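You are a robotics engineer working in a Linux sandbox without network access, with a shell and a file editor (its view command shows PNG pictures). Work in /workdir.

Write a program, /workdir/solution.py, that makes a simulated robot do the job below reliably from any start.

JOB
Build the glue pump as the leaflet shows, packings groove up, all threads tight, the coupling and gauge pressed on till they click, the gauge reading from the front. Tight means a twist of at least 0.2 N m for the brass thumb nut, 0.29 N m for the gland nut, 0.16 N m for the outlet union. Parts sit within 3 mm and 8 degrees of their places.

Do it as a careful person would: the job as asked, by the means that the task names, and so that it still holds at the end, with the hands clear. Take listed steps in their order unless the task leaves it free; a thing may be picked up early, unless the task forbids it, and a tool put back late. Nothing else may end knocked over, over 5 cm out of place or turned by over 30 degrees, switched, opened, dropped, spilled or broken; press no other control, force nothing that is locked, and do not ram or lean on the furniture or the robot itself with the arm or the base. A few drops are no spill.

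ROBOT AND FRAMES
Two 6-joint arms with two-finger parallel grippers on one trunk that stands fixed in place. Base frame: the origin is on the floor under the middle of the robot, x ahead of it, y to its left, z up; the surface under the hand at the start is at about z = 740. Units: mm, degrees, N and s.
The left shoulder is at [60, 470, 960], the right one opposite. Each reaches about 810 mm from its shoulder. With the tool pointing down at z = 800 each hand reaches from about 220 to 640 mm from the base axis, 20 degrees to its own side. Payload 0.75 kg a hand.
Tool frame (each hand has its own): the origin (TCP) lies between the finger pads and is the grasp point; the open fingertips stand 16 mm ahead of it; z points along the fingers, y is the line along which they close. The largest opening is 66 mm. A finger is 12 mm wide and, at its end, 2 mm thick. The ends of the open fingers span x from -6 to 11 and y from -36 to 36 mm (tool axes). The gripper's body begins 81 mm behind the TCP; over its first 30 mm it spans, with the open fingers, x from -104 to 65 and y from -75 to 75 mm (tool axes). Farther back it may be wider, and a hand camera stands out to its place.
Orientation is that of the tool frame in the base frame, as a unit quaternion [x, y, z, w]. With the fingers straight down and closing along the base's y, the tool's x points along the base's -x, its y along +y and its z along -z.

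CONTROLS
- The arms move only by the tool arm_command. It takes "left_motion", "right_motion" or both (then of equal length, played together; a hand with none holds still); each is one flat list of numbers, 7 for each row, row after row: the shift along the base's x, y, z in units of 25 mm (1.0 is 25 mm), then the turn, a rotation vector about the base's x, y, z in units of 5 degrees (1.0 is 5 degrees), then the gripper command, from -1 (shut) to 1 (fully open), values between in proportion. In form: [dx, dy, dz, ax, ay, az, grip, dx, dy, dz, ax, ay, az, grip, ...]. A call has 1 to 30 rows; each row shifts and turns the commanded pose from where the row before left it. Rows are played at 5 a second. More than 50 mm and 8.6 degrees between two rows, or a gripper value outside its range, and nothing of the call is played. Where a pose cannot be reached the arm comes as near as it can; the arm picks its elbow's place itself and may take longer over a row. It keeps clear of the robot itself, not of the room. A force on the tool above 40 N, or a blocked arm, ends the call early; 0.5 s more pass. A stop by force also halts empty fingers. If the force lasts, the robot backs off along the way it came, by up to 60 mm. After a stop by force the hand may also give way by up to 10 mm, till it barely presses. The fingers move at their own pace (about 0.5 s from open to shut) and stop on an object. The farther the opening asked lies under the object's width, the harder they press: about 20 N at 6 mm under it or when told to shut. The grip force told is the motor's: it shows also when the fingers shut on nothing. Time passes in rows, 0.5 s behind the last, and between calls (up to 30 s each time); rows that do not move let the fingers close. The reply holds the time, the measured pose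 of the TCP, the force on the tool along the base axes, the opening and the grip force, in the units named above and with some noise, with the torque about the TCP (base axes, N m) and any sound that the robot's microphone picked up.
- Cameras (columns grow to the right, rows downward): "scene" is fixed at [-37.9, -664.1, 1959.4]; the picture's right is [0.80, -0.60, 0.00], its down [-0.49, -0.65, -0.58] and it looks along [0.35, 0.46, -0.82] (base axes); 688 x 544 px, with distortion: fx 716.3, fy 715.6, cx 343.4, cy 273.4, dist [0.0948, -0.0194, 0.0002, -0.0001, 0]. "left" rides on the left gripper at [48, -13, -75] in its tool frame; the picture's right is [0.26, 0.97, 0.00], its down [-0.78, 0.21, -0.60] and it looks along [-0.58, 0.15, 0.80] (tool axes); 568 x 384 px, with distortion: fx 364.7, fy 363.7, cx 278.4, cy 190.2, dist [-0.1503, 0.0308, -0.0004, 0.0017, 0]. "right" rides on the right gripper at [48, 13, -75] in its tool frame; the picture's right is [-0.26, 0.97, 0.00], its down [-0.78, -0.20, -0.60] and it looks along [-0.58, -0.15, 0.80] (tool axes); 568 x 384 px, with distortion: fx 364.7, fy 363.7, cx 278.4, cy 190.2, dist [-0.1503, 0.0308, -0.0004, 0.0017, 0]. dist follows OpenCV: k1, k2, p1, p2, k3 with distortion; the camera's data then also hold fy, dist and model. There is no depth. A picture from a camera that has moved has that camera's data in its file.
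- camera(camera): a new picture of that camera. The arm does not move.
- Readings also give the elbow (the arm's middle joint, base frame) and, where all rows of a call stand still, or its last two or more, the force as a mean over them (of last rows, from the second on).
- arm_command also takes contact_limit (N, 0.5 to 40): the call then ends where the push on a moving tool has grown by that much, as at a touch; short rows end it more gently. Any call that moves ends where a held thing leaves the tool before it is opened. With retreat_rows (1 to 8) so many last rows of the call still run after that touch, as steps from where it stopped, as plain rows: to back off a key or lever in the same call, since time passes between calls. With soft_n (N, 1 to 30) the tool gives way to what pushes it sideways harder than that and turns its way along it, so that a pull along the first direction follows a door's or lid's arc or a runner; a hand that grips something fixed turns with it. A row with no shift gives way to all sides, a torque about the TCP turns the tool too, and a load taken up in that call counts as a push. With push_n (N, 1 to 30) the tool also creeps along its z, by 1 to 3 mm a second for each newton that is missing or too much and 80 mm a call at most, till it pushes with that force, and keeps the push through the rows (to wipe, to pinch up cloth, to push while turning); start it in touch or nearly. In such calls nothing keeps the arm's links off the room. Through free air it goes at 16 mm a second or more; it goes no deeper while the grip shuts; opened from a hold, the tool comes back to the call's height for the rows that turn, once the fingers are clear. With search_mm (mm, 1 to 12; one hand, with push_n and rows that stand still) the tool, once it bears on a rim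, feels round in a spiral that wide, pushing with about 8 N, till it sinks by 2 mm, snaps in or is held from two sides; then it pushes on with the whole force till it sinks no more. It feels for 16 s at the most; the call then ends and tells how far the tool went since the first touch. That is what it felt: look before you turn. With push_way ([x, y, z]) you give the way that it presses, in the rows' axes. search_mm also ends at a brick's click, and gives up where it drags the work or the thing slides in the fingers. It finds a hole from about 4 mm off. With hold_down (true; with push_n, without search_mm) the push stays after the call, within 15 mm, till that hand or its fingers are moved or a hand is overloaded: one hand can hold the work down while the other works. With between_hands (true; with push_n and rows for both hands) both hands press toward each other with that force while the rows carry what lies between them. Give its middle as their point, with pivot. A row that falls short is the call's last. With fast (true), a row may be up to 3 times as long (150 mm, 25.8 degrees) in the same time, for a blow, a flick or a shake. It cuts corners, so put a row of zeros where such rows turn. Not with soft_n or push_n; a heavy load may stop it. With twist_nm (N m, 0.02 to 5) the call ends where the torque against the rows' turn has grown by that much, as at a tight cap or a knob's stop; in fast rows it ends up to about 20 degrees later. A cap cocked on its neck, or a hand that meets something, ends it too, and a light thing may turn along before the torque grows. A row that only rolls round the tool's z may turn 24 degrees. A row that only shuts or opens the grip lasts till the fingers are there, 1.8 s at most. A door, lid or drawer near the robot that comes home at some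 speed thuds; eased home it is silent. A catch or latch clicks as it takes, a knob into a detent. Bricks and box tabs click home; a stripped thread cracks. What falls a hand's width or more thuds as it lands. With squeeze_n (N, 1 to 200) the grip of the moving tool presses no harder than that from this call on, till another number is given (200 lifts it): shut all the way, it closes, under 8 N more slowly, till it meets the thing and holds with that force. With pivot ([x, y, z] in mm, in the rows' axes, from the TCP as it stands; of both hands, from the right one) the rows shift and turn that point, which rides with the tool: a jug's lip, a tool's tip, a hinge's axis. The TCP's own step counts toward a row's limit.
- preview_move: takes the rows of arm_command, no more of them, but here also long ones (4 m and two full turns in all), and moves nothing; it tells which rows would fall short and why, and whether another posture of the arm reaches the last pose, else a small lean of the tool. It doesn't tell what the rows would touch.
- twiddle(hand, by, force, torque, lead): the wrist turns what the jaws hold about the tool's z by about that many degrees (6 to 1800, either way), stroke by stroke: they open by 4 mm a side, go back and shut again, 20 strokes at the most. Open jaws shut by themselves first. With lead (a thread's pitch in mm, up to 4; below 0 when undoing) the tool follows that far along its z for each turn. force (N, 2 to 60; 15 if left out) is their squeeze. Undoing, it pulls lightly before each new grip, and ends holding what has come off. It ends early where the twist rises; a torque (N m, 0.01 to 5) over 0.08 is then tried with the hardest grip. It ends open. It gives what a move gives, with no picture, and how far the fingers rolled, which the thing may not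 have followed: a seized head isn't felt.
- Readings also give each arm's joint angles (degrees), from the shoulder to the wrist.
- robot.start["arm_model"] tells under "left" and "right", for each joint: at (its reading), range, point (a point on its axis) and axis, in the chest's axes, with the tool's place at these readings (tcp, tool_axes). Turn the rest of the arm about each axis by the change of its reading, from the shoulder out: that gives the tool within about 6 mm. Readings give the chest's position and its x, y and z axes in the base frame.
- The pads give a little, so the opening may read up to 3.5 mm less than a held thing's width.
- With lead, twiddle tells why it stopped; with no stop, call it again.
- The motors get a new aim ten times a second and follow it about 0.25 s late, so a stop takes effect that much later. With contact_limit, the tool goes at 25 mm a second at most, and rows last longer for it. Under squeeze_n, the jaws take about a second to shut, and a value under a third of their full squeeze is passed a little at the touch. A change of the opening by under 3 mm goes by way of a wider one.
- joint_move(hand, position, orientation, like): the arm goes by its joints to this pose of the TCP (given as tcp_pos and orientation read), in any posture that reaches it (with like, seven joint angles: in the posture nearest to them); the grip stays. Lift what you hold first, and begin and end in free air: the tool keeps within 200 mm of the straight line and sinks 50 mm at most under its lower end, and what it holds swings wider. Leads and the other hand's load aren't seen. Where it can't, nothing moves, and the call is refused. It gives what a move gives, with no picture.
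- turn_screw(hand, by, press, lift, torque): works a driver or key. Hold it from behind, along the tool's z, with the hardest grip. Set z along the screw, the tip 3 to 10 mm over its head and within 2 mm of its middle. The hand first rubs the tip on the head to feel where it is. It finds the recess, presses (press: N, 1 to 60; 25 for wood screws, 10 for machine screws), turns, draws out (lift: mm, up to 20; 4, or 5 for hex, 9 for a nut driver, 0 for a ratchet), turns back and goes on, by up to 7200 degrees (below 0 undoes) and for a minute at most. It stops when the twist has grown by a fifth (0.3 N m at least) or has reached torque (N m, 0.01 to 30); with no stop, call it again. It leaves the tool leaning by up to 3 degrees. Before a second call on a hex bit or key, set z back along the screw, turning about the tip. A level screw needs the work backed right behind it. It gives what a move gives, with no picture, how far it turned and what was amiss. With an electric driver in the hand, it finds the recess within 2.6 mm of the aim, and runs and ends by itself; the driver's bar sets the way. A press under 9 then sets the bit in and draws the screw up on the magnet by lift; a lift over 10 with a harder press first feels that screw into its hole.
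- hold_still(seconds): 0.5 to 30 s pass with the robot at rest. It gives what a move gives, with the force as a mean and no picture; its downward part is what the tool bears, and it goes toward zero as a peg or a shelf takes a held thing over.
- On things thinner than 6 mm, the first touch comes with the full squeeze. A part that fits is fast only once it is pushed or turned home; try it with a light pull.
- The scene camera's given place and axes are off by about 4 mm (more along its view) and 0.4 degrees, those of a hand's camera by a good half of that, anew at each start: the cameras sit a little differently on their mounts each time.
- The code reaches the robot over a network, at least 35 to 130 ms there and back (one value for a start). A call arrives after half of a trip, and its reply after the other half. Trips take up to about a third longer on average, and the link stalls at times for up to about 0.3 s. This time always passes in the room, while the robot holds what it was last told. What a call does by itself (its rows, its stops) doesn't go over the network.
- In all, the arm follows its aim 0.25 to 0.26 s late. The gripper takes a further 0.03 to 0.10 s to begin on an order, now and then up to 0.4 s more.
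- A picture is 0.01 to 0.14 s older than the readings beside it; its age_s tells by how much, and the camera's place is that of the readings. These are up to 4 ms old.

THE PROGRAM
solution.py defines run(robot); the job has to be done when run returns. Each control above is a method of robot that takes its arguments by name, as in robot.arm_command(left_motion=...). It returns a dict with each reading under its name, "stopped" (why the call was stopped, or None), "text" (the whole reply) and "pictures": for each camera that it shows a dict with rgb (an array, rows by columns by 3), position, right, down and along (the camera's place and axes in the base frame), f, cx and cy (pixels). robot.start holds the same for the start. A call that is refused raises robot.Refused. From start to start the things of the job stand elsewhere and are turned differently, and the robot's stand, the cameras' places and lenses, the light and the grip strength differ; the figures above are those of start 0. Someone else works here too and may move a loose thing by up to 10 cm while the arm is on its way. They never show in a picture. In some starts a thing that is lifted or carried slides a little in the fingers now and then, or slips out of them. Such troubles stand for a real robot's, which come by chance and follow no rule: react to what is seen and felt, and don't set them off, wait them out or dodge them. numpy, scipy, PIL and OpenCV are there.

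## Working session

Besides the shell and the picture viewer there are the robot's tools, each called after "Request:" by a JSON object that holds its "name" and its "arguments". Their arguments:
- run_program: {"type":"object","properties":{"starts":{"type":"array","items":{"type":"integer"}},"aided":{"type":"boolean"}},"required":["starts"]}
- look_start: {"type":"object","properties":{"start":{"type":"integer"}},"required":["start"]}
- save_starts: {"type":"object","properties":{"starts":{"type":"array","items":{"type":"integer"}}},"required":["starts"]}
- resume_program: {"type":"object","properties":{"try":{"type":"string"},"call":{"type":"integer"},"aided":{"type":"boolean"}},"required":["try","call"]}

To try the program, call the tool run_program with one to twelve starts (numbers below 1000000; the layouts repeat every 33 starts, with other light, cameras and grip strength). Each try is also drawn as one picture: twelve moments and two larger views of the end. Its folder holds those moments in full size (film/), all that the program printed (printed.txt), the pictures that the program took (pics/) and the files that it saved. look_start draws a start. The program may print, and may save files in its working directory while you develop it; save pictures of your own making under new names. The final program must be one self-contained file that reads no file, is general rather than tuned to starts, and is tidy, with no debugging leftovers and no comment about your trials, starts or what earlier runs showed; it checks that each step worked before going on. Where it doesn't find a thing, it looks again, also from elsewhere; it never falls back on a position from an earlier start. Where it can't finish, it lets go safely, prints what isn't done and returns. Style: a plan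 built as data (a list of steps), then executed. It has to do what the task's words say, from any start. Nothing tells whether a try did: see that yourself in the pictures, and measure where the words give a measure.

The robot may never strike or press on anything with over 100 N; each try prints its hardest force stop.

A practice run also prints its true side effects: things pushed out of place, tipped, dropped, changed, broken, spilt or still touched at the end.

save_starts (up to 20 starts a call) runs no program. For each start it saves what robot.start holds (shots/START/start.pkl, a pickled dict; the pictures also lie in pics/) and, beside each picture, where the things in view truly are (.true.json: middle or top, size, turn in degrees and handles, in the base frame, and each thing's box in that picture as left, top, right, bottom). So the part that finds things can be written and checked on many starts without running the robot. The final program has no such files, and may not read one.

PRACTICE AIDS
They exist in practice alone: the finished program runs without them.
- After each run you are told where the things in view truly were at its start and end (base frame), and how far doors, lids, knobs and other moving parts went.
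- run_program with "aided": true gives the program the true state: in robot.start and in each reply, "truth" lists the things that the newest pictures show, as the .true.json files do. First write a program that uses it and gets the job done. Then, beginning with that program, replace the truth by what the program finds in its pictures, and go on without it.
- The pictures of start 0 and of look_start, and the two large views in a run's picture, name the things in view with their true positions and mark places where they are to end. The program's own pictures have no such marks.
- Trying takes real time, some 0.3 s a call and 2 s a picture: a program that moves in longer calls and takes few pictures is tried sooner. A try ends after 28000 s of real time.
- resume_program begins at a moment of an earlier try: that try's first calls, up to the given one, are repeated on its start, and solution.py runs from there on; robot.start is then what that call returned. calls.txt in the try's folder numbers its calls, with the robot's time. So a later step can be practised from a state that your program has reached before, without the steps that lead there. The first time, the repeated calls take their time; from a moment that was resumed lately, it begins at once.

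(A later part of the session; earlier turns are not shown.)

```bash
cd /workdir; cat src/e_hands.py
```

```text
from d_world import *
from collections import namedtuple
from itertools import product


# ------------------------------------------------------------------ looking, picking and placing

SURVEY = [(460, 140, 990, -75, 15), (425, 205, 1010, -110, -20), (275, 210, 1005, -75, -15), (270, 110, 1000, -15, -15),
          (290, 390, 1025, -20, -20), (325, 405, 955, 75, -10), (500, 400, 990, 70, -15), (385, 460, 1000, 25, -10),
          (510, 480, 1000, -45, -15), (520, 310, 1005, -15, 15)]
PARK = (310, 420, 1040, -15, 0)
TIPS = 16.0
STRIDE = 10
BEARINGS = np.arange(0, 360, STRIDE)
LEANS = (0, 8, -12, 15, 22, 29, 36, 43, 50, 57)
KNOCKED, FALLEN = 160, 180


def into_body(arm, joints):
    """How far each point of the hand lies behind, and below, the edge of the room that the robot keeps round its body."""
    position, axes, _ = arm.forward(joints)
    x, y, z = (position + hand_points(WIDEST, arm.side) @ axes.T).T
    return np.array([183 - x, np.where(abs(abs(y) - 470) < 130, 940, 840) - z])


class Grip:
    """How an upright part is held: its width there, and the fingertips' height above its underside."""

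    def __init__(self, width, height, spare=14.0, squeeze=200, x=3.5, y=0.0):
        self.width, self.height, self.open, self.squeeze = width, height, min(width + spare, WIDEST), squeeze
        self.x, self.y = x, y

    def holds(self, opening):
        return max(self.width - 4, 2) < opening < self.width + 2.5

    def tool_at(self, body, axes):
        """Where the tool stands with the lowest corner of its tips at the grip's height."""
        lean = -axes[2, 0]
        return body.base + (self.height + 4.7 * abs(lean) - 4.5 * lean ** 2) * UP - axes @ [self.x + 4.5 * lean, self.y, TIPS]


class TurningGrip(Grip):
    """How a part that has fallen over is held: across its axis, at that height on it."""

    def tool_at(self, body, axes):
        tips = body.point(0, 0, self.height) + 3 * axes[:, 2]
        tips[2] = max(tips[2], TABLE + 1.5 + 4.7 * abs(axes[2, 0]))
        return tips - axes @ [4.4, 0, TIPS]


GRIPS = {SEAT: Grip(30, 9), LARGE_BALL: Grip(19, 6), CAGE: Grip(37, 22), CYLINDER: Grip(44, 65),
         GASKET: Grip(4.8, 3.5, squeeze=6, x=4.4, y=25), PISTON: Grip(12, 80), CASTING: Grip(36, 26), NUT: Grip(27, 6.5),
         RING: Grip(26, 2), BLUE: Grip(26, 2), WHITE: Grip(26, 2), GLAND: Grip(46, 9), COUPLING: Grip(22, 8),
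         SMALL_BALL: Grip(14, 4), UNION: Grip(30, 18.5), GAUGE: Grip(44, 18)}
TURNING_GRIPS = {kind: TurningGrip(grip.width, kind.height / 2) for kind, grip in GRIPS.items()}
TURNING_GRIPS.update({CYLINDER: TurningGrip(47.5, 38, 18), PISTON: TurningGrip(12, 36), NUT: TurningGrip(27, 10),
                      COUPLING: TurningGrip(22, 10), UNION: TurningGrip(30, 17), GAUGE: TurningGrip(44, 21)})

# take, put: the tool's axes at both ends. where: the part as it is to be put.
Move = namedtuple("Move", "arm grip take put where")
# part: as it stood when it was taken. held: the same in the tool's frame.
Load = namedtuple("Load", "move part held")


class Hands:
    """The two arms at the table."""

    def __init__(self, robot):
        self.robot, self.heard = robot, []
        self.arms = [Arm(robot, name, self.heard) for name in ("left", "right")]
        self.world = World(self.arms)
        self.active, self.load, self.views, self.mirages = None, None, {}, []
        self.failures, self.random = 0, np.random.default_rng(0)

    def look(self, arm):
        reply = self.robot.camera(camera=arm.name)
        arm.listen(reply)
        self.views[arm] = View(arm, reply["pictures"][arm.name])
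        return self.views[arm]

    @staticmethod
    def listed_pose(arm, x, y, z, bearing, lean):
        return np.array([x, arm.side * y, z], float), hand_axes(arm.side * bearing, lean)

    def survey(self):
        """Looks over the whole table, and once more from other places if a part is missing."""
        views, sightings = [], []
        for arm in self.arms:
            arm.regain_aim()
        self.arms[1].go(self.arms[1].swing(*self.listed_pose(self.arms[1], *PARK)))
        for shift in (0, 0, 0, 0, 0), (-15, 35, -25, 22, -3):
            for arm in self.arms:
                for pose in SURVEY:
                    try:
                        arm.go(arm.swing(*self.listed_pose(arm, *np.add(pose, shift))), rest=2)
                    except Stopped:
                        arm.regain_aim()
                    views.append(self.look(arm))
                    sightings += sightings_in(views[-1], [*LOOSE, FOOT])
                arm.go(arm.swing(*self.listed_pose(arm, *PARK)))
            if self.world.take_stock(views, sightings):
                break
        note("survey", views=len(views), found=len(self.world.parts), wall=self.world.wall)
        if not self.world.pump:
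            raise Impasse("the pump foot was not found")

    def bodies(self, but=None):
        return [body for body in self.world.parts if body is not but]

    # ---------------------------------------------------------- getting about

    def hull(self, arm, opening):
        """Points over the hand and what it holds, in the tool's frame."""
        points = hand_points(round(opening), arm.side)
        if not self.load:
            return points
        held = self.load.held
        rims = np.vstack([[x, y, z] + radius * CIRCLE for x, y, radius, top in held.kind.columns() for z in (0, top)])
        return np.vstack([points, held.base + rims @ held.axes.T])

    def park(self):
        if self.active:
            self.travel(self.active, *self.listed_pose(self.active, *PARK), WIDEST)
            self.active = None

    def travel(self, arm, position, axes, opening=None, rest=1):
        """Goes up, across and down again. A load is carried no higher than it has to be."""
        if arm is not self.active:
            self.park()
        self.active = arm
        points, pillars = self.hull(arm, max(arm.opening, opening or 0)), pillars_of(self.bodies())

        def clear_height(joints):
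            hull, (behind, below) = arm.hull(joints, points), into_body(arm, joints)
            aside, over = gaps_between(hull, pillars, 22, 1e3)
            return arm.truly(joints)[0][2] + max(TABLE + 32 - hull[:, 2].min(), 20 - over[aside < 22].min(initial=1e3),
                                                 below[behind > 2].max(initial=-1e3) + 5)

        (at, turned), height = arm.pose(), clear_height(arm.joints)
        if at[2] < height - 8:
            arm.go(arm.line(arm.within_reach(np.r_[at[:2], height], turned), turned, 25), rest=0, learn=False)
        if not arm.sure:
            arm.regain_aim()
        arm.grip = arm.grip if opening is None else opening
        track = self.track(arm, position, axes, points)
        poses = [arm.truly(joints)[:2] for joints in track]
        along = np.cumsum([0] + [norm((b[0] - a[0])[:2]) + norm(turn_between(a[1], b[1])) for a, b in zip(poses, poses[1:])])
        heights, levels = np.array([clear_height(joints) for joints in track]), np.array([at[2] for at, _ in poses])
        if self.load:
            levels[1:-1] = TABLE
        else:
            levels = np.maximum(levels, np.minimum(levels + np.minimum(along, along[-1] - along) / 2, TABLE + 145))
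        heights = (np.maximum(heights, levels) - 1.2 * np.maximum(abs(along - along[:, None]) - 20, 0)).max(1)
        path = [arm.solve(arm.within_reach(np.r_[at[:2], height], turned), turned, joints)
                for (at, turned), height, joints in zip(poses, heights, track)]
        arm.go(path[int(heights[0] < levels[0] + 8):] + arm.line(position, axes, 25, path[-1]), rest)

    def track(self, arm, position, axes, points):
        """Motor angles for the way across: direct, or else drawn back from the wall and the leaflet."""
        track = [arm.joints] + arm.swing(position, axes)
        room = [self.world.room(arm.hull(joints, points)) for joints in track]
        if min(room) < min(room[0], room[-1], 33) - 3:
            (at, turned), limits = arm.pose(), np.array([450, self.world.wall - 150, 2000])
            track = [arm.joints] + arm.line(np.minimum(at, limits), turned, 38)
            track += arm.swing(np.minimum(position, limits), axes, track[-1])
            track += arm.line(position, axes, 38, track[-1])
        return track

    # ---------------------------------------------------------- choosing a hold

    def awkwardness(self, arm, lean, body, grip, bodies, bearings, rise=40.0):
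        """For each of the bearings, what speaks against holding the body so; 100 is too much."""
        points, costs = hand_points(round(grip.open), arm.side), np.full(len(bearings), 1000.0)
        pillars = pillars_of(bodies)
        pillars = pillars[norm(pillars[:, :2] - body.base[:2], axis=1) > 4]
        for index, bearing in enumerate(bearings):
            axes = hand_axes(bearing, lean)
            position = grip.tool_at(body, axes)
            wrist = position - WRIST * axes[:, 2] - arm.shoulder
            stretch = max(norm(wrist), norm(wrist + rise * UP))
            if stretch < REACH + 8 and norm(wrist[:2]) > 130:
                try:
                    joints = arm.solve(position, axes)
                except Trouble:
                    continue
                margin = np.minimum(joints - arm.limits[:, 0], arm.limits[:, 1] - joints)
                costs[index] = (max(stretch - 530, 0) ** 2 / 100 + (np.maximum(25 - margin, 0) ** 2).sum() / 4
                                + max(28 - joints[4], 0) ** 2 / 3 + max(into_body(arm, joints).min(0).max() + 6, 0) ** 2
                                + abs(joints[5]) / 50 + abs(joints[3]) / 10
                                + self.world.crowding(arm.hull(joints, points), pillars))
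        return costs + 4 * min(self.failures, 4) * self.random.random(len(costs))

    @staticmethod
    def best_leg(kind, take, put):
        """The cheapest pair of bearings that leaves the part turned as wanted: (cost, to take, to put)."""
        total = take[:, None] + put + 1e4 * ((BEARINGS[:, None] - BEARINGS) % (kind.period or STRIDE) != 0)
        first, second = np.unravel_index(total.argmin(), total.shape)
        return total.min(), BEARINGS[first], BEARINGS[second]

    def plan_move(self, part, goal, rise):
        """How to bring an upright part to goal, or first to a free spot from which that is easier."""
        kind, grip, bodies = part.kind, GRIPS[part.kind], self.bodies(part)
        take, put, choices = {}, {}, []
        for lean in LEANS:
            if choices and min(choice[0][0] for choice in choices) < min(lean ** 2 / 30, lean ** 2 / 125 + 25):
                break
            for way in ((arm, lean) for arm in self.arms):
                take[way] = self.awkwardness(*way, part, grip, bodies, part.heading() + BEARINGS) + lean ** 2 / 125
                put[way] = self.awkwardness(*way, goal, grip, bodies, goal.heading() + BEARINGS, rise)
                put[way] += lean ** 2 / 40 + max(lean - 30, 0) ** 2 / 3
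                choices.append((self.best_leg(kind, take[way], put[way]), way, goal))
        leg, way, where = min(choices, key=lambda choice: choice[0])
        giver, taker = min(take, key=lambda way: take[way].min()), min(put, key=lambda way: put[way].min())
        least = leg[0] - 25
        if take[giver].min() + put[taker].min() < least:
            for spot in self.world.free_spots(part, 35, giver, taker):
                down, up = (self.awkwardness(*way, Body(kind, spot), grip, bodies, BEARINGS) for way in (giver, taker))
                for steps in range(len(BEARINGS) if kind.period else 1):
                    first = self.best_leg(kind, take[giver], np.roll(down, -steps))
                    total = first[0] + self.best_leg(kind, np.roll(up, -steps), put[taker])[0]
                    if total < least:
                        least, leg, way, where = total, first, giver, Body(kind, spot, spin(BEARINGS[steps]))
        note("plan", kind=kind.name, arm=way[0].name, lean=way[1], cost=leg[0], relay=None if where is goal else where.base)
        if leg[0] > 500:
            raise Impasse(f"no hand can move the {kind.name} to its place")
        return Move(way[0], grip, hand_axes(part.heading() + leg[1], way[1]), hand_axes(where.heading() + leg[2], way[1]), where)

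    def plan_turn(self, part):
        """How to bring a part that has fallen over nearer to standing: the hand leans one way to take it, the other to put it."""
        kind, grip, bodies, choices = part.kind, TURNING_GRIPS[part.kind], self.bodies(part), []

        def costs(arm, side, change, body, headings):
            return self.awkwardness(arm, 7 + side * change / 2, body, grip, bodies, headings + 90 - 90 * side)

        headings = BEARINGS if part.tilt() > 160 else np.array([part.heading()])
        for arm, rest in product(self.arms, kind.rests()):
            change = np.clip(part.tilt() - rest[0], 0, 92)
            takes = {side: costs(arm, side, -change, part, headings) for side in (1, -1)}
            if not -10 < part.tilt() - rest[0] < 105 or rest[0] > 160 or min(map(min, takes.values())) > 500:
                continue
            for spot in self.world.free_spots(part, 60, (arm, 0)):
                body, onward = resting(kind, rest, 0, spot), 0
                if rest[0]:
                    onward = 30 + np.min([costs(*way, -min(rest[0], 92), body, BEARINGS) for way in product(self.arms, (1, -1))], 0)
                for side, take in takes.items():
                    put = costs(arm, side, change, body, BEARINGS) + onward
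                    first, second, back = headings[take.argmin()], BEARINGS[put.argmin()], 90 - 90 * side
                    choices.append((take.min() + put.min(), Move(arm, grip, hand_axes(first + back, 7 - side * change / 2),
                                    hand_axes(second + back, 7 + side * change / 2), resting(kind, rest, second, spot))))
        cost, move = min(choices, key=lambda choice: choice[0], default=(1e4, None))
        note("turn", kind=kind.name, cost=cost, tilt=part.tilt(), to=move and (move.arm.name, round(move.where.tilt()), move.where.base, round(move.take[2, 0], 2)))
        if cost > 800:
            raise Impasse(f"no hand can stand the {kind.name} up again")
        return move

    # ---------------------------------------------------------- looking closely

    def look_from(self, arm, poses, body, worth, onward=None):
        """Takes a picture of the body from the best of these (position, axes, merit) that has a clear way onward.

        worth rates what each would show.
        """
        opening = arm.opening if self.load else WIDEST
        view, points = self.views[arm].imagined(arm.joints, opening), self.hull(arm, opening)
        pillars, choices = pillars_of(self.bodies(body) + [body]), []
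        near = [other for other in self.bodies(body) if norm((other.base - body.base)[:2]) < other.kind.radius + other.kind.height]
        for wanted, axes, merit in poses:
            position = arm.within_reach(wanted, axes)
            try:
                joints = arm.solve(position, axes)
            except Trouble:
                continue
            held = [self.in_world(self.load.held, position, axes)] if self.load else []
            margin = np.minimum(joints - arm.limits[:, 0], arm.limits[:, 1] - joints).min()
            hull, shifts = arm.hull(joints, points), [0] if onward is None else np.outer([0, 0.35, 0.7], onward - position)
            choices.append((merit * worth(view.imagined(joints, opening), near + held) - max(10 - margin, 0) ** 2
                            - max(self.world.crowding(hull + shift, pillars) for shift in shifts) - max(20 - joints[4], 0) ** 2
                            - max(into_body(arm, joints).min(0).max() + 4, 0) ** 2, position, axes))
        if not choices:
            raise Trouble(f"the {arm.name} hand cannot look at the {body.kind.name}")
        self.travel(arm, *max(choices, key=lambda choice: choice[0])[1:], None if self.load else WIDEST, rest=2)
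        return self.look(arm)

    def look_at(self, arm, body, axes):
        """Takes a close, steep picture of the body, if that can be with the tool turned like these axes."""
        spot, turns = np.r_[body.middle()[:2], body.columns()[:, 3].max()], [(axes, 1)]
        if axes[2, 0] < -0.2:
            outward = heading(spot - arm.shoulder)
            turns += [(hand_axes(heading(axes[:, 1]) - 90), 0.9)]
            turns += [(hand_axes(outward, lean) @ spin(roll), 0.75) for lean in (20, 42) for roll in (-150, 150)]
        poses = [(spot + turned @ [max(22, body.kind.radius) + x, y, -z], turned, merit * (1 - np.hypot(x, y) / 150))
                 for turned, merit in turns for x in (-20, 0, 20) for y in (-20, 0, 20) for z in (50, 75, 105, 140)]

        def worth(view, others):
            sight = view.eye - spot
            return 700 * view.edges(body, others, 8)[3] * max(sight[2], 0) ** 1.5 / norm(sight) ** 2

        return self.look_from(arm, poses, body, worth)

    def vantages(self, spot):
        """Places from which to look for something near that spot, and then anywhere."""
        arm = min(self.arms, key=lambda arm: norm(spot - arm.shoulder))
        for swerve, back, height in (0, 70, 980), (-70, 110, 990), (70, 110, 990), (0, 190, 1010), (0, 0, 1000):
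            axes = hand_axes(heading(spot - arm.shoulder) + swerve, -12)
            position = np.r_[np.clip(spot[:2] + back * axes[:2, 0], [260, -600], [500, self.world.wall - 140]), height]
            yield arm, arm.within_reach(position, axes), axes
        for arm in sorted(self.arms, key=lambda other: other is not arm):
            for pose in SURVEY:
                yield arm, *self.listed_pose(arm, *pose)

    def search_for(self, kind, spot, unrest):
        """Finds a part that is no longer where it was, however it lies."""
        for vantage in self.vantages(spot):
            self.travel(*vantage, WIDEST, rest=2)
            view = self.look(vantage[0])
            found = [view.lying_at(kind, stray, self.bodies(), 8 + kind.height / 4, kind.rests(max(unrest, KNOCKED)))
                     for stray in self.world.strays(view)]
            found = [body for body in found if view.has_colour(body)]
            found += [view.fit(Body(kind, sighting.place()), self.bodies()) for sighting in sightings_in(view, [*LOOSE, FOOT])
                      if sighting.kind is kind and sighting.merit > 0.2]
            note("search", view, *found, ev=[round(body.evidence) for body in found])
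            taken = self.mirages + [body.middle() for body in self.bodies()]
            found = [body for body in found if (body.support > 0.45 or body.evidence > 35) and body.shown > 0.6
                     and all(norm(body.middle() - other) > 10 for other in taken)]
            if found:
                part = max(found, key=lambda body: body.evidence * (1 + 0.3 * (body.tilt() < 25)))
                part.unrest = max(unrest, KNOCKED * (part.tilt() > 25))
                if part.tilt() < 25:
                    self.world.find_heading(part, [view])
                self.world.parts.append(part)
                return part
        doubtful, self.mirages = self.mirages, []
        raise (Trouble if doubtful else Impasse)(f"the {kind.name} was not found")

    def see_closely(self, arm, part, axes):
        """The part as a close picture shows it."""
        view, kind = self.look_at(arm, part, axes), part.kind
        seen = view.fit(part, self.bodies(part), reach=8)
        if len(kind.rests(part.unrest)) > 1:
            sight, ground = part.middle() - view.eye, self.world.ground(part.middle())
            spot = view.eye + sight * (ground - view.eye)[2] / sight[2]
            seen = view.lying_at(kind, spot, self.bodies(part), 10, kind.rests(part.unrest))
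            if not 25 < seen.tilt() < 160:
                seen.axes = spin(part.heading() - seen.heading()) @ seen.axes
        if kind is GAUGE and seen.tilt() < 25:
            self.world.find_heading(seen, [view])
        note("pick", view, seen, moved=seen.base - part.base, yaw=seen.heading(), tilt=seen.tilt(), truth=lab_truth(self.robot, seen))
        return seen

    # ---------------------------------------------------------- taking and leaving

    def fetch(self, part, goal, rise):
        """Takes the part so that it can be put at goal, first standing it up or handing it over if need be."""
        for _ in range(12):
            move = self.plan_turn(part) if part.tilt() > 25 else self.plan_move(part, goal, rise)
            seen = self.see_closely(move.arm, part, move.take)
            if seen.support < (0.4 if part.kind.ball else 0.28) - 0.01 * self.failures:
                self.world.parts.remove(part)
                self.mirages.append(part.middle())
                part = self.search_for(part.kind, part.base, part.unrest)
                continue
            turned, tipped = wrap(seen.heading() - part.heading()), seen.tilt() - part.tilt()
            part.base, part.axes = seen.base, seen.axes
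            if abs(turned) < 12 and abs(tipped) < 12:
                self.pick(part, move._replace(take=spin(turned) @ move.take))
                if move.where is goal:
                    return
                self.set_down(move.where, move.put)
        raise Trouble(f"the {part.kind.name} could not be picked up")

    def reach_round(self, arm, part, grip, axes):
        """Brings the open fingers down on both sides of the part."""
        position = grip.tool_at(part, axes)
        self.travel(arm, np.r_[position[:2], part.columns()[:, 3].max() + 11 - (axes @ [grip.x, 0, TIPS])[2]], axes, grip.open)
        arm.trim(np.zeros(3), position, 0.9)
        arm.descend(np.zeros(3), position)

    @staticmethod
    def close_on(arm, part, grip):
        arm.set_grip(0, squeeze_n=grip.squeeze)
        if not grip.holds(arm.opening):
            raise Trouble(f"the fingers did not close on the {part.kind.name}")

    @staticmethod
    def open_off(arm, part, grip):
        position, axes = arm.pose()
        arm.set_grip(grip.width + 10)
        arm.lift(max(part.columns()[:, 3].max() + 12 - (position + TIPS * axes[:, 2])[2], 12), 15, learn=False)

    def pick(self, part, move):
        arm, unrest, part.unrest = move.arm, part.unrest, max(part.unrest, KNOCKED)
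        self.reach_round(arm, part, move.grip, move.take)
        position, turned = arm.pose()
        self.close_on(arm, part, move.grip)
        note("grip", opening=arm.opening, force=arm.reply[arm.name + "_finger_force"], miss=position - move.grip.tool_at(part, move.take))
        part.unrest, base = unrest, (part.base - position) @ turned * [1, 0, 1] + [0, move.grip.y, 0]
        self.world.parts.remove(part)
        self.load = Load(move, part, Body(part.kind, base, turned.T @ part.axes))
        arm.lift(32, 12)

    def set_down(self, where, axes):
        arm, part, point = self.active, self.load.part, self.load.held.base
        self.travel(arm, where.base + 14 * UP - axes @ point, axes)
        arm.descend(point, where.base + 0.5 * UP)
        part.base, part.axes = where.base, where.axes
        self.world.parts.append(part)
        self.let_go()

    def put_aside(self):
        """Sets the load down on a free spot of the table, lying as it did when it was taken."""
        (arm, grip, take, _, _), part, _ = self.load
        lean, rest = np.degrees(np.arcsin(-take[2, 0])), min(part.kind.rests(), key=lambda rest: abs(rest[0] - part.tilt()))
        choices = [(cost, bearing, spot) for spot in self.world.free_spots(part, 35, (arm, lean)) for cost, bearing in
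                   zip(self.awkwardness(arm, lean, resting(part.kind, rest, 0, spot), grip, self.bodies(), BEARINGS), BEARINGS)]
        if not choices:
            raise Trouble("there is no free spot on the table")
        _, bearing, spot = min(choices, key=lambda choice: choice[0])
        facing = part.heading() + bearing - heading(take[:, 1]) + 90
        self.set_down(resting(part.kind, rest, facing, spot), hand_axes(bearing, lean))

    def back_off(self):
        """Opens fingers that carry nothing, and rises a little."""
        arm = self.active
        if arm:
            self.load = None if arm.is_empty() else self.load
            if arm.grip == 0 and not self.load:
                arm.set_grip(arm.opening + 10)
            arm.lift(15, 5, learn=False)

    def withdraw(self):
        """Leaves the hands empty and clear of the work."""
        for self.failures in range(3):
            try:
                if self.failures or self.load or self.active and self.active.grip == 0:
                    self.back_off()
                if self.load:
                    self.put_aside()
                return self.park()
            except Trouble as trouble:
                print(f"While withdrawing: {trouble}")

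    def let_go(self):
        (move, _, held), self.load = self.load, None
        self.open_off(move.arm, self.in_world(held, *move.arm.pose()), move.grip)

    @staticmethod
    def in_world(held, position, axes):
        return Body(held.kind, position + axes @ held.base, axes @ held.axes)

    def see_held(self, view):
        """Learns from the picture how the part sits in the fingers."""
        held = self.load.held
        doubt = (1.5, 0.3, 1, 0.01, 0.01, 0.01) if held.kind.ball else (2, 1.5, 1, 1, 3, 3)
        seen = view.fit(self.in_world(held, view.at, view.hand), reach=3, doubt=doubt, frame=view.hand)
        if held.kind is GAUGE:
            seen.axes = spin(wrap(np.argmax(view.needle(seen)) - NEEDLE - seen.heading())) @ seen.axes
        base, axes = (seen.base - view.at) @ view.hand, view.hand.T @ seen.axes
        note("held", view, seen, moved=base - held.base, tilt=turn_between(held.axes, axes))
        if seen.support > 0.28:
            held.base, held.axes = base, axes
        return self.in_world(held, view.at, view.hand)
```

```bash
cd /workdir; cat src/d_world.py
```

```text
from c_sight import *
from scipy.optimize import linear_sum_assignment


# ------------------------------------------------------------------ the table

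AT_TIPS = 48
# Boxes that hold the right hand behind its fingers: their spans along the tool's axes, and a spacing for points on them.
HAND = [((-18, 19), (-76, 76), (-100, -71), 6.5), ((19, 42), (-26, 26), (-100, -81), 7), ((41, 66), (2, 24), (-93, -70), 6),
        ((-110, -18), (-30, 30), (-140, -89), 14), ((-35, 35), (-35, 35), (-220, -100), 18)]


class Sighting:
    """Where one picture showed a part, kept in the camera's frame so that calibration can move it."""

    def __init__(self, view, body, merit, landmark=None):
        self.view, self.kind, self.merit, self.landmark = view, body.kind, merit, landmark
        self.local = (body.mark() - view.eye) @ view.axes

    def ray(self):
        return self.view.axes @ self.local

    def place(self):
        ray = self.ray()
        return self.view.eye + ray * (TABLE + self.kind.mark[2] - self.view.eye[2]) / ray[2] - self.kind.mark


def calibrate(arms, sightings, tolerance):
    """Fits the arms' joint and camera errors, and the landmarks' places, to the sightings."""
    landmarks = list({id(s.landmark): s.landmark for s in sightings}.values())
    prior = np.tile(np.array([0.6, 0.6, 0.6, 2, 2, 2, 1.5, 1.5, 1.5, 0.3, 0.3, 0.3, 5, 1.5, 1.5]), 2) ** -2
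    for _ in range(3):
        normal = np.diag(np.r_[prior, np.full(2 * len(landmarks), 1e-4)])
        pull = np.r_[-prior * np.concatenate([arm.errors for arm in arms]), np.zeros(2 * len(landmarks))]
        for sighting in sightings:
            view, ray = sighting.view, sighting.ray()
            depth, lever = norm(ray), view.eye + ray - view.at
            sight = np.outer(ray, ray) / depth ** 2
            whiten = (np.eye(3) - sight) / (0.1 + depth / 1200) + sight / (depth * (0.01 + depth / 1500 / sighting.kind.face[2]))
            miss = whiten @ (sighting.landmark.mark() - view.eye - ray)
            rates, first, own = np.zeros((3, len(pull))), 15 * arms.index(view.arm), 30 + 2 * landmarks.index(sighting.landmark)
            rates[:, first:first + 15] = np.c_[np.radians(view.jacobian[:3] + cross(view.jacobian[3:].T, lever).T),
                                               view.hand, np.radians(cross(view.hand.T, ray).T), np.eye(3)]
            rates[:, own:own + 2] = -np.eye(3)[:, :2]
            rates, weight = whiten @ rates, 1 / (1 + miss @ miss / tolerance ** 2)
            normal += weight * rates.T @ rates
            pull += weight * rates.T @ miss
            sighting.miss = miss
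        step = np.linalg.solve(normal, pull)
        for arm, change in zip(arms, step[:30].reshape(2, 15)):
            arm.errors += change
        for landmark, change in zip(landmarks, step[30:].reshape(-1, 2)):
            landmark.base[:2] += change
        for view in {s.view for s in sightings}:
            view.place()
    return normal


def gather(sightings, radius):
    """Gives the sightings of one part a common landmark; returns those seen more than once."""
    kept, left = [], [(s, s.place()) for s in sightings]
    while left:
        groups = [[(s, p) for s, p in left if s.kind is seed.kind and norm(p - at) < radius] for seed, at in left]
        group = max(groups, key=lambda members: sum(s.merit for s, _ in members))
        if len(group) < 2:
            break
        landmark = Body(group[0][0].kind, np.median([p for _, p in group], 0))
        for sighting, _ in group:
            sighting.landmark = landmark
            kept.append(sighting)
        left = [(s, p) for s, p in left if not any(s is member for member, _ in group)]
    return kept


def sightings_in(view, kinds):
    """All that looks like one of these kinds of part, the likeliest first."""
    found = []
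    for score, guess in view.candidates(kinds):
        core = guess.kind.pieces[0][0] if guess.kind.pieces else guess.kind
        body = view.fit(Body(core, guess.base), reach=2, doubt=(5, 5, 4, 1, 1, 1))
        if score * body.support > 0.1:
            found.append(Sighting(view, Body(guess.kind, body.base, body.axes), score * body.support))
    found.sort(key=lambda s: -s.merit * (0.3 if s.kind.ball else 1))
    kept = []
    for sighting in found:
        ray = sighting.ray() / norm(sighting.ray())
        rivals = [other for other in kept if norm(cross(ray, other.ray())) < 0.8 * other.kind.face[2] + 5]
        if all(other.kind.ball or (sighting.merit > 0.7 * other.merit and not sighting.kind.ball) for other in rivals):
            kept.append(sighting)
    return kept


def name_parts(sightings, kinds):
    """One place for each of the kinds listed, so that the sightings agree best with them."""
    spots = []
    for sighting in sorted(sightings, key=lambda s: -s.merit):
        near = [spot for spot in spots if norm(spot[0].place() - sighting.place()) < 12]
        near[0].append(sighting) if near else spots.append([sighting])
    merits = np.array([[sum(s.merit for s in spot if s.kind is kind) for kind in kinds] for spot in spots])
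    parts = []
    for row, column in zip(*linear_sum_assignment(np.sqrt(merits.reshape(-1, len(kinds))), maximize=True)):
        if merits[row, column] > 0.17:
            own = [s for s in spots[row] if s.kind is kinds[column]]
            parts.append(Body(kinds[column], np.average([s.place() for s in own], 0, [s.merit ** 3 for s in own])))
    return parts


class World:
    """What is known of the table: the parts, the wall, the leaflet and the arms' errors."""

    CELL = 5.0
    GRID = np.dstack([*np.mgrid[150:900:CELL, -650:850:CELL], np.full((150, 300), TABLE)])

    def __init__(self, arms):
        self.arms, self.parts, self.pump = arms, [], None
        self.bare = np.zeros(self.GRID.shape[:2], bool)

    def take_stock(self, views, sightings):
        """Calibrates the arms on the survey's pictures and lists their parts; tells whether all were found."""
        clear = [s for s in sightings if s.merit > 0.25 and not s.kind.ball]
        for radius, tolerance in (30, 15), (20, 6), (10, 3), (5, 2):
            calibrate(self.arms, gather(clear, radius), tolerance)
        kinds = [FOOT] + [kind for kind, count in LOOSE.items() for _ in range(count)]
        tall = [part for part in name_parts(sightings, kinds) if part.kind.height > 40]
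        for part in tall:
            self.find_heading(part, views)
        sightings = [s for s in sightings if not s.kind.ball or not any(
            part.blocks(s.place() + s.kind.mark + np.eye(3) * 2, s.view.eye).any() for part in tall)]
        self.parts = name_parts(sightings, kinds)
        for part in self.parts:
            self.find_heading(part, views)
        anchors = []
        for part in self.parts:
            for kind, at in part.kind.pieces or [(part.kind, (0, 0, 0))]:
                landmark = Body(kind, part.point(*at), part.axes) if part.kind.pieces else part
                anchors += self.anchors(views, landmark, [other for other in self.parts if other is not part])
        calibrate(self.arms, anchors, 2)
        for part in self.parts:
            if part.kind.pieces:
                self.refit(part, views)
        self.map_table(views)
        self.pump = next((part for part in self.parts if part.kind is FOOT), None)
        if self.pump:
            shown, edgy = sum(self.ground_in(view).astype(int) for view in views)
            self.marked = ndimage.binary_dilation(edgy > 0.35 * shown)
        return len(self.parts) == len(kinds)

    @staticmethod
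    def anchors(views, landmark, others):
        """The close, clear sightings of a landmark."""
        mark = landmark.mark()
        others = [other for other in others if norm(other.base - landmark.base) < other.kind.radius + other.kind.height + 30]
        for view in views:
            if not landmark.kind.ball and norm(mark - view.eye) < 480 and view.shows(view.pixels(mark[None]))[0]:
                body = view.fit(landmark, others, doubt=(2, 2, 3, 0.2, 0.2, 1))
                if body.support > 0.45 and body.shown > 0.7:
                    yield Sighting(view, body, body.support, landmark)

    @staticmethod
    def find_heading(part, views):
        near = [view for view in views if norm(part.mark() - view.eye) < 480] or views
        if part.kind is GAUGE:
            part.axes = spin(np.argmax(sum(view.needle(part) for view in near)) - NEEDLE)
        elif part.kind.pieces:
            part.axes = spin(np.argmax(sum(view.turned_to_fit(part) for view in near)))

    @staticmethod
    def refit(part, views):
        fits = [view.fit(part, reach=2) for view in views if norm(part.mark() - view.eye) < 480]
        best = max(fits + [part], key=lambda fit: fit.support * fit.shown)
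        part.base, part.axes = best.base, best.axes

    def map_table(self, views):
        """Finds the bare table, and from it the wall at its end and the leaflet."""
        x, y = self.GRID[..., 0], self.GRID[..., 1]
        surely = (x > 380) & (y > -400) & (y < 580) & ((x < 570) | (abs(y - 50) > 280))
        for view in views:
            pixels = view.pixels(self.GRID)
            seen = view.shows(pixels) & (norm(self.GRID - view.eye, axis=2) < 520)
            colours = sample(cv2.blur(view.rgb, (3, 3)), pixels)
            table = seen & (likeness(colours, view.table_colour())["table"] > 0.5) & (colours.min(2) < 235)
            if (seen & surely).sum() > 500 and table[seen & surely].mean() > 0.4:
                self.bare |= ndimage.binary_opening(table, iterations=2)
        ends = (y[0] > 560) & (self.bare[(x[:, 0] > 350) & (x[:, 0] < 750)].mean(0) < 0.25)
        self.wall = y[0][ends].min(initial=850) - self.CELL
        taken = ~self.bare
        for *at, radius, _ in pillars_of(self.parts):
            taken &= norm(self.GRID[..., :2] - at, axis=2) > radius + 12
        leaflet = ndimage.binary_opening(taken & (x > 530) & (y > -300) & (y < 400), iterations=5)
        leaflet = leaflet.astype(np.uint8)
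        if leaflet.any():
            cv2.fillConvexPoly(leaflet, cv2.convexHull(cv2.findNonZero(leaflet)), 1)
        self.from_leaflet = (ndimage.distance_transform_edt(1 - leaflet) - ndimage.distance_transform_edt(leaflet)) * self.CELL
        self.from_clutter = (ndimage.distance_transform_edt(~ndimage.binary_opening(taken, iterations=2)) - 0.5) * self.CELL

    def distances(self, field, points):
        return ndimage.map_coordinates(field, ((points[:, :2] - self.GRID[0, 0, :2]) / self.CELL).T, order=1, mode="nearest")

    def room(self, points):
        """How far these points keep from the wall and the leaflet, which leans back."""
        leaflet = self.distances(self.from_leaflet, points) + np.minimum((points[:, 2] - TABLE) / 5, 15)
        return min((self.wall - points[:, 1]).min(), leaflet.min())

    def crowding(self, points, pillars):
        """A penalty for these points of a hand coming near the pillars, other clutter, the wall or the leaflet."""
        height = points[:, 2] - TABLE
        gaps = [np.maximum(self.distances(self.from_clutter, points), height - 13).min() + 4, height[AT_TIPS:].min() + 4]
        aside, over = gaps_between(points, pillars, 8, 6)
        gap = min(gaps + [np.maximum(aside, 1.5 * over).min(initial=99)])
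        return max(8 - gap, 0) ** 2 * 1.5 + 300 * max(1 - gap, 0) + max(35 - self.room(points), 0) ** 2 / 10

    def ground(self, points):
        """The spots of the table, or of the pump's foot, under these points."""
        on_plate = (abs((points - self.pump.base) @ self.pump.axes[:, :2] - [0, 11]) < [115, 53]).all(-1)
        return points * [1, 1, 0] + np.multiply.outer(TABLE + PLATE * on_plate, UP)

    def ground_in(self, view):
        """The cells of the ground that the view shows clear of the known parts, and those of them that show an edge."""
        clear, cells = view.free.copy(), self.ground(self.GRID)
        for part in self.parts:
            for x, y, radius, top in part.columns():
                if part is not self.pump or top > TABLE + PLATE + 1:
                    rims = [[x, y, z] + (radius + 3) * CIRCLE for z in (self.ground(np.array([x, y, 0]))[2], top + 2)]
                    cv2.fillConvexPoly(clear, cv2.convexHull(view.pixels(np.vstack(rims)).astype(np.int32)), 0)
        pixels = view.pixels(cells)
        shown = (sample(cv2.erode(clear, np.ones((9, 9))), pixels) > 0) & (norm(cells - view.eye, axis=2) < 520)
        return np.array([shown, shown & (sample(cv2.dilate(norm(view.field, axis=2), np.ones((5, 5))), pixels) > 0.4)])

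    def strays(self, view):
        """Spots of the ground on which the view shows something new."""
        found = self.ground_in(view)[1] & ~self.marked & (self.from_clutter > 6)
        labels = ndimage.label(ndimage.binary_dilation(found, iterations=2))[0] * found
        sizes = np.bincount(labels[found], minlength=1)
        return [self.ground(self.GRID[labels == label].mean(0)) for label in np.argsort(-sizes)[:5] if sizes[label] > 3]

    def free_spots(self, part, wanted, *ways):
        """A few places on the bare table, with the wanted room round them, well within the reach of the arms."""
        spots = self.GRID[::4, ::4].reshape(-1, 3)
        room = np.minimum(self.distances(self.from_clutter, spots), spots[:, 0] - 230)
        for *at, radius, top in pillars_of(self.parts):
            room = np.minimum(room, norm(spots[:, :2] - at, axis=1) - radius - min(top - TABLE, 90) / 3)
        room -= part.kind.radius
        costs = np.maximum(wanted - room, 0) ** 2 / 5 + 1e4 * (room < 12) + norm(spots - part.base, axis=1) / 50
        for arm, lean in ways:
            reach = norm((spots - arm.shoulder)[:, :2], axis=1) - WRIST * np.sin(np.radians(abs(lean)))
            costs += np.maximum(reach - 500, 0) ** 2 / 150
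        for _ in range(3):
            spot = spots[costs.argmin()]
            if costs.min() < 1e4:
                yield spot
            costs += 1e4 * (norm(spots - spot, axis=1) < 60)


def pillars_of(bodies):
    return np.vstack([np.zeros((0, 4))] + [body.columns() for body in bodies])


def gaps_between(points, pillars, wide, high):
    """How far beside and above each pillar each point lies, for those that may come that near."""
    points = points[points[:, 2] < pillars[:, 3].max(initial=0) + high]
    reach = pillars[:, 2:3] + wide
    near = (pillars[:, :2] + reach > points[:, :2].min(0, initial=1e4)) & (pillars[:, :2] - reach < points[:, :2].max(0, initial=-1e4))
    x, y, radius, top = pillars[near.all(1)].T[:, :, None]
    return np.hypot(points[:, 0] - x, points[:, 1] - y) - radius, points[:, 2] - top


@lru_cache(None)
def hand_points(opening, side):
    """Points over the surface of that side's hand, in the tool's frame; the first AT_TIPS of them lie on the fingertips."""
    stations = np.array([[np.interp(-z, -FINGER[:, 0], column) for column in FINGER.T] for z in np.arange(16, -60, -6)])
    points = [[(x, finger * (opening / 2 + y), z) for z, x0, x1, *ys in stations for x in np.linspace(x0, x1, 4)
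               for y in ys for finger in (-1, 1)]]
    for *spans, step in HAND:
        ticks = [np.linspace(low, high, int((high - low) / step) + 2) for low, high in spans]
        grid = np.stack(np.meshgrid(*ticks), -1).reshape(-1, 3)
        outside = (grid[:, 2] == spans[2][1]) | np.isin(grid[:, 0], spans[0]) | np.isin(grid[:, 1], spans[1])
        points.append(grid[outside] * [1, -side, 1])
    return np.vstack(points)
```

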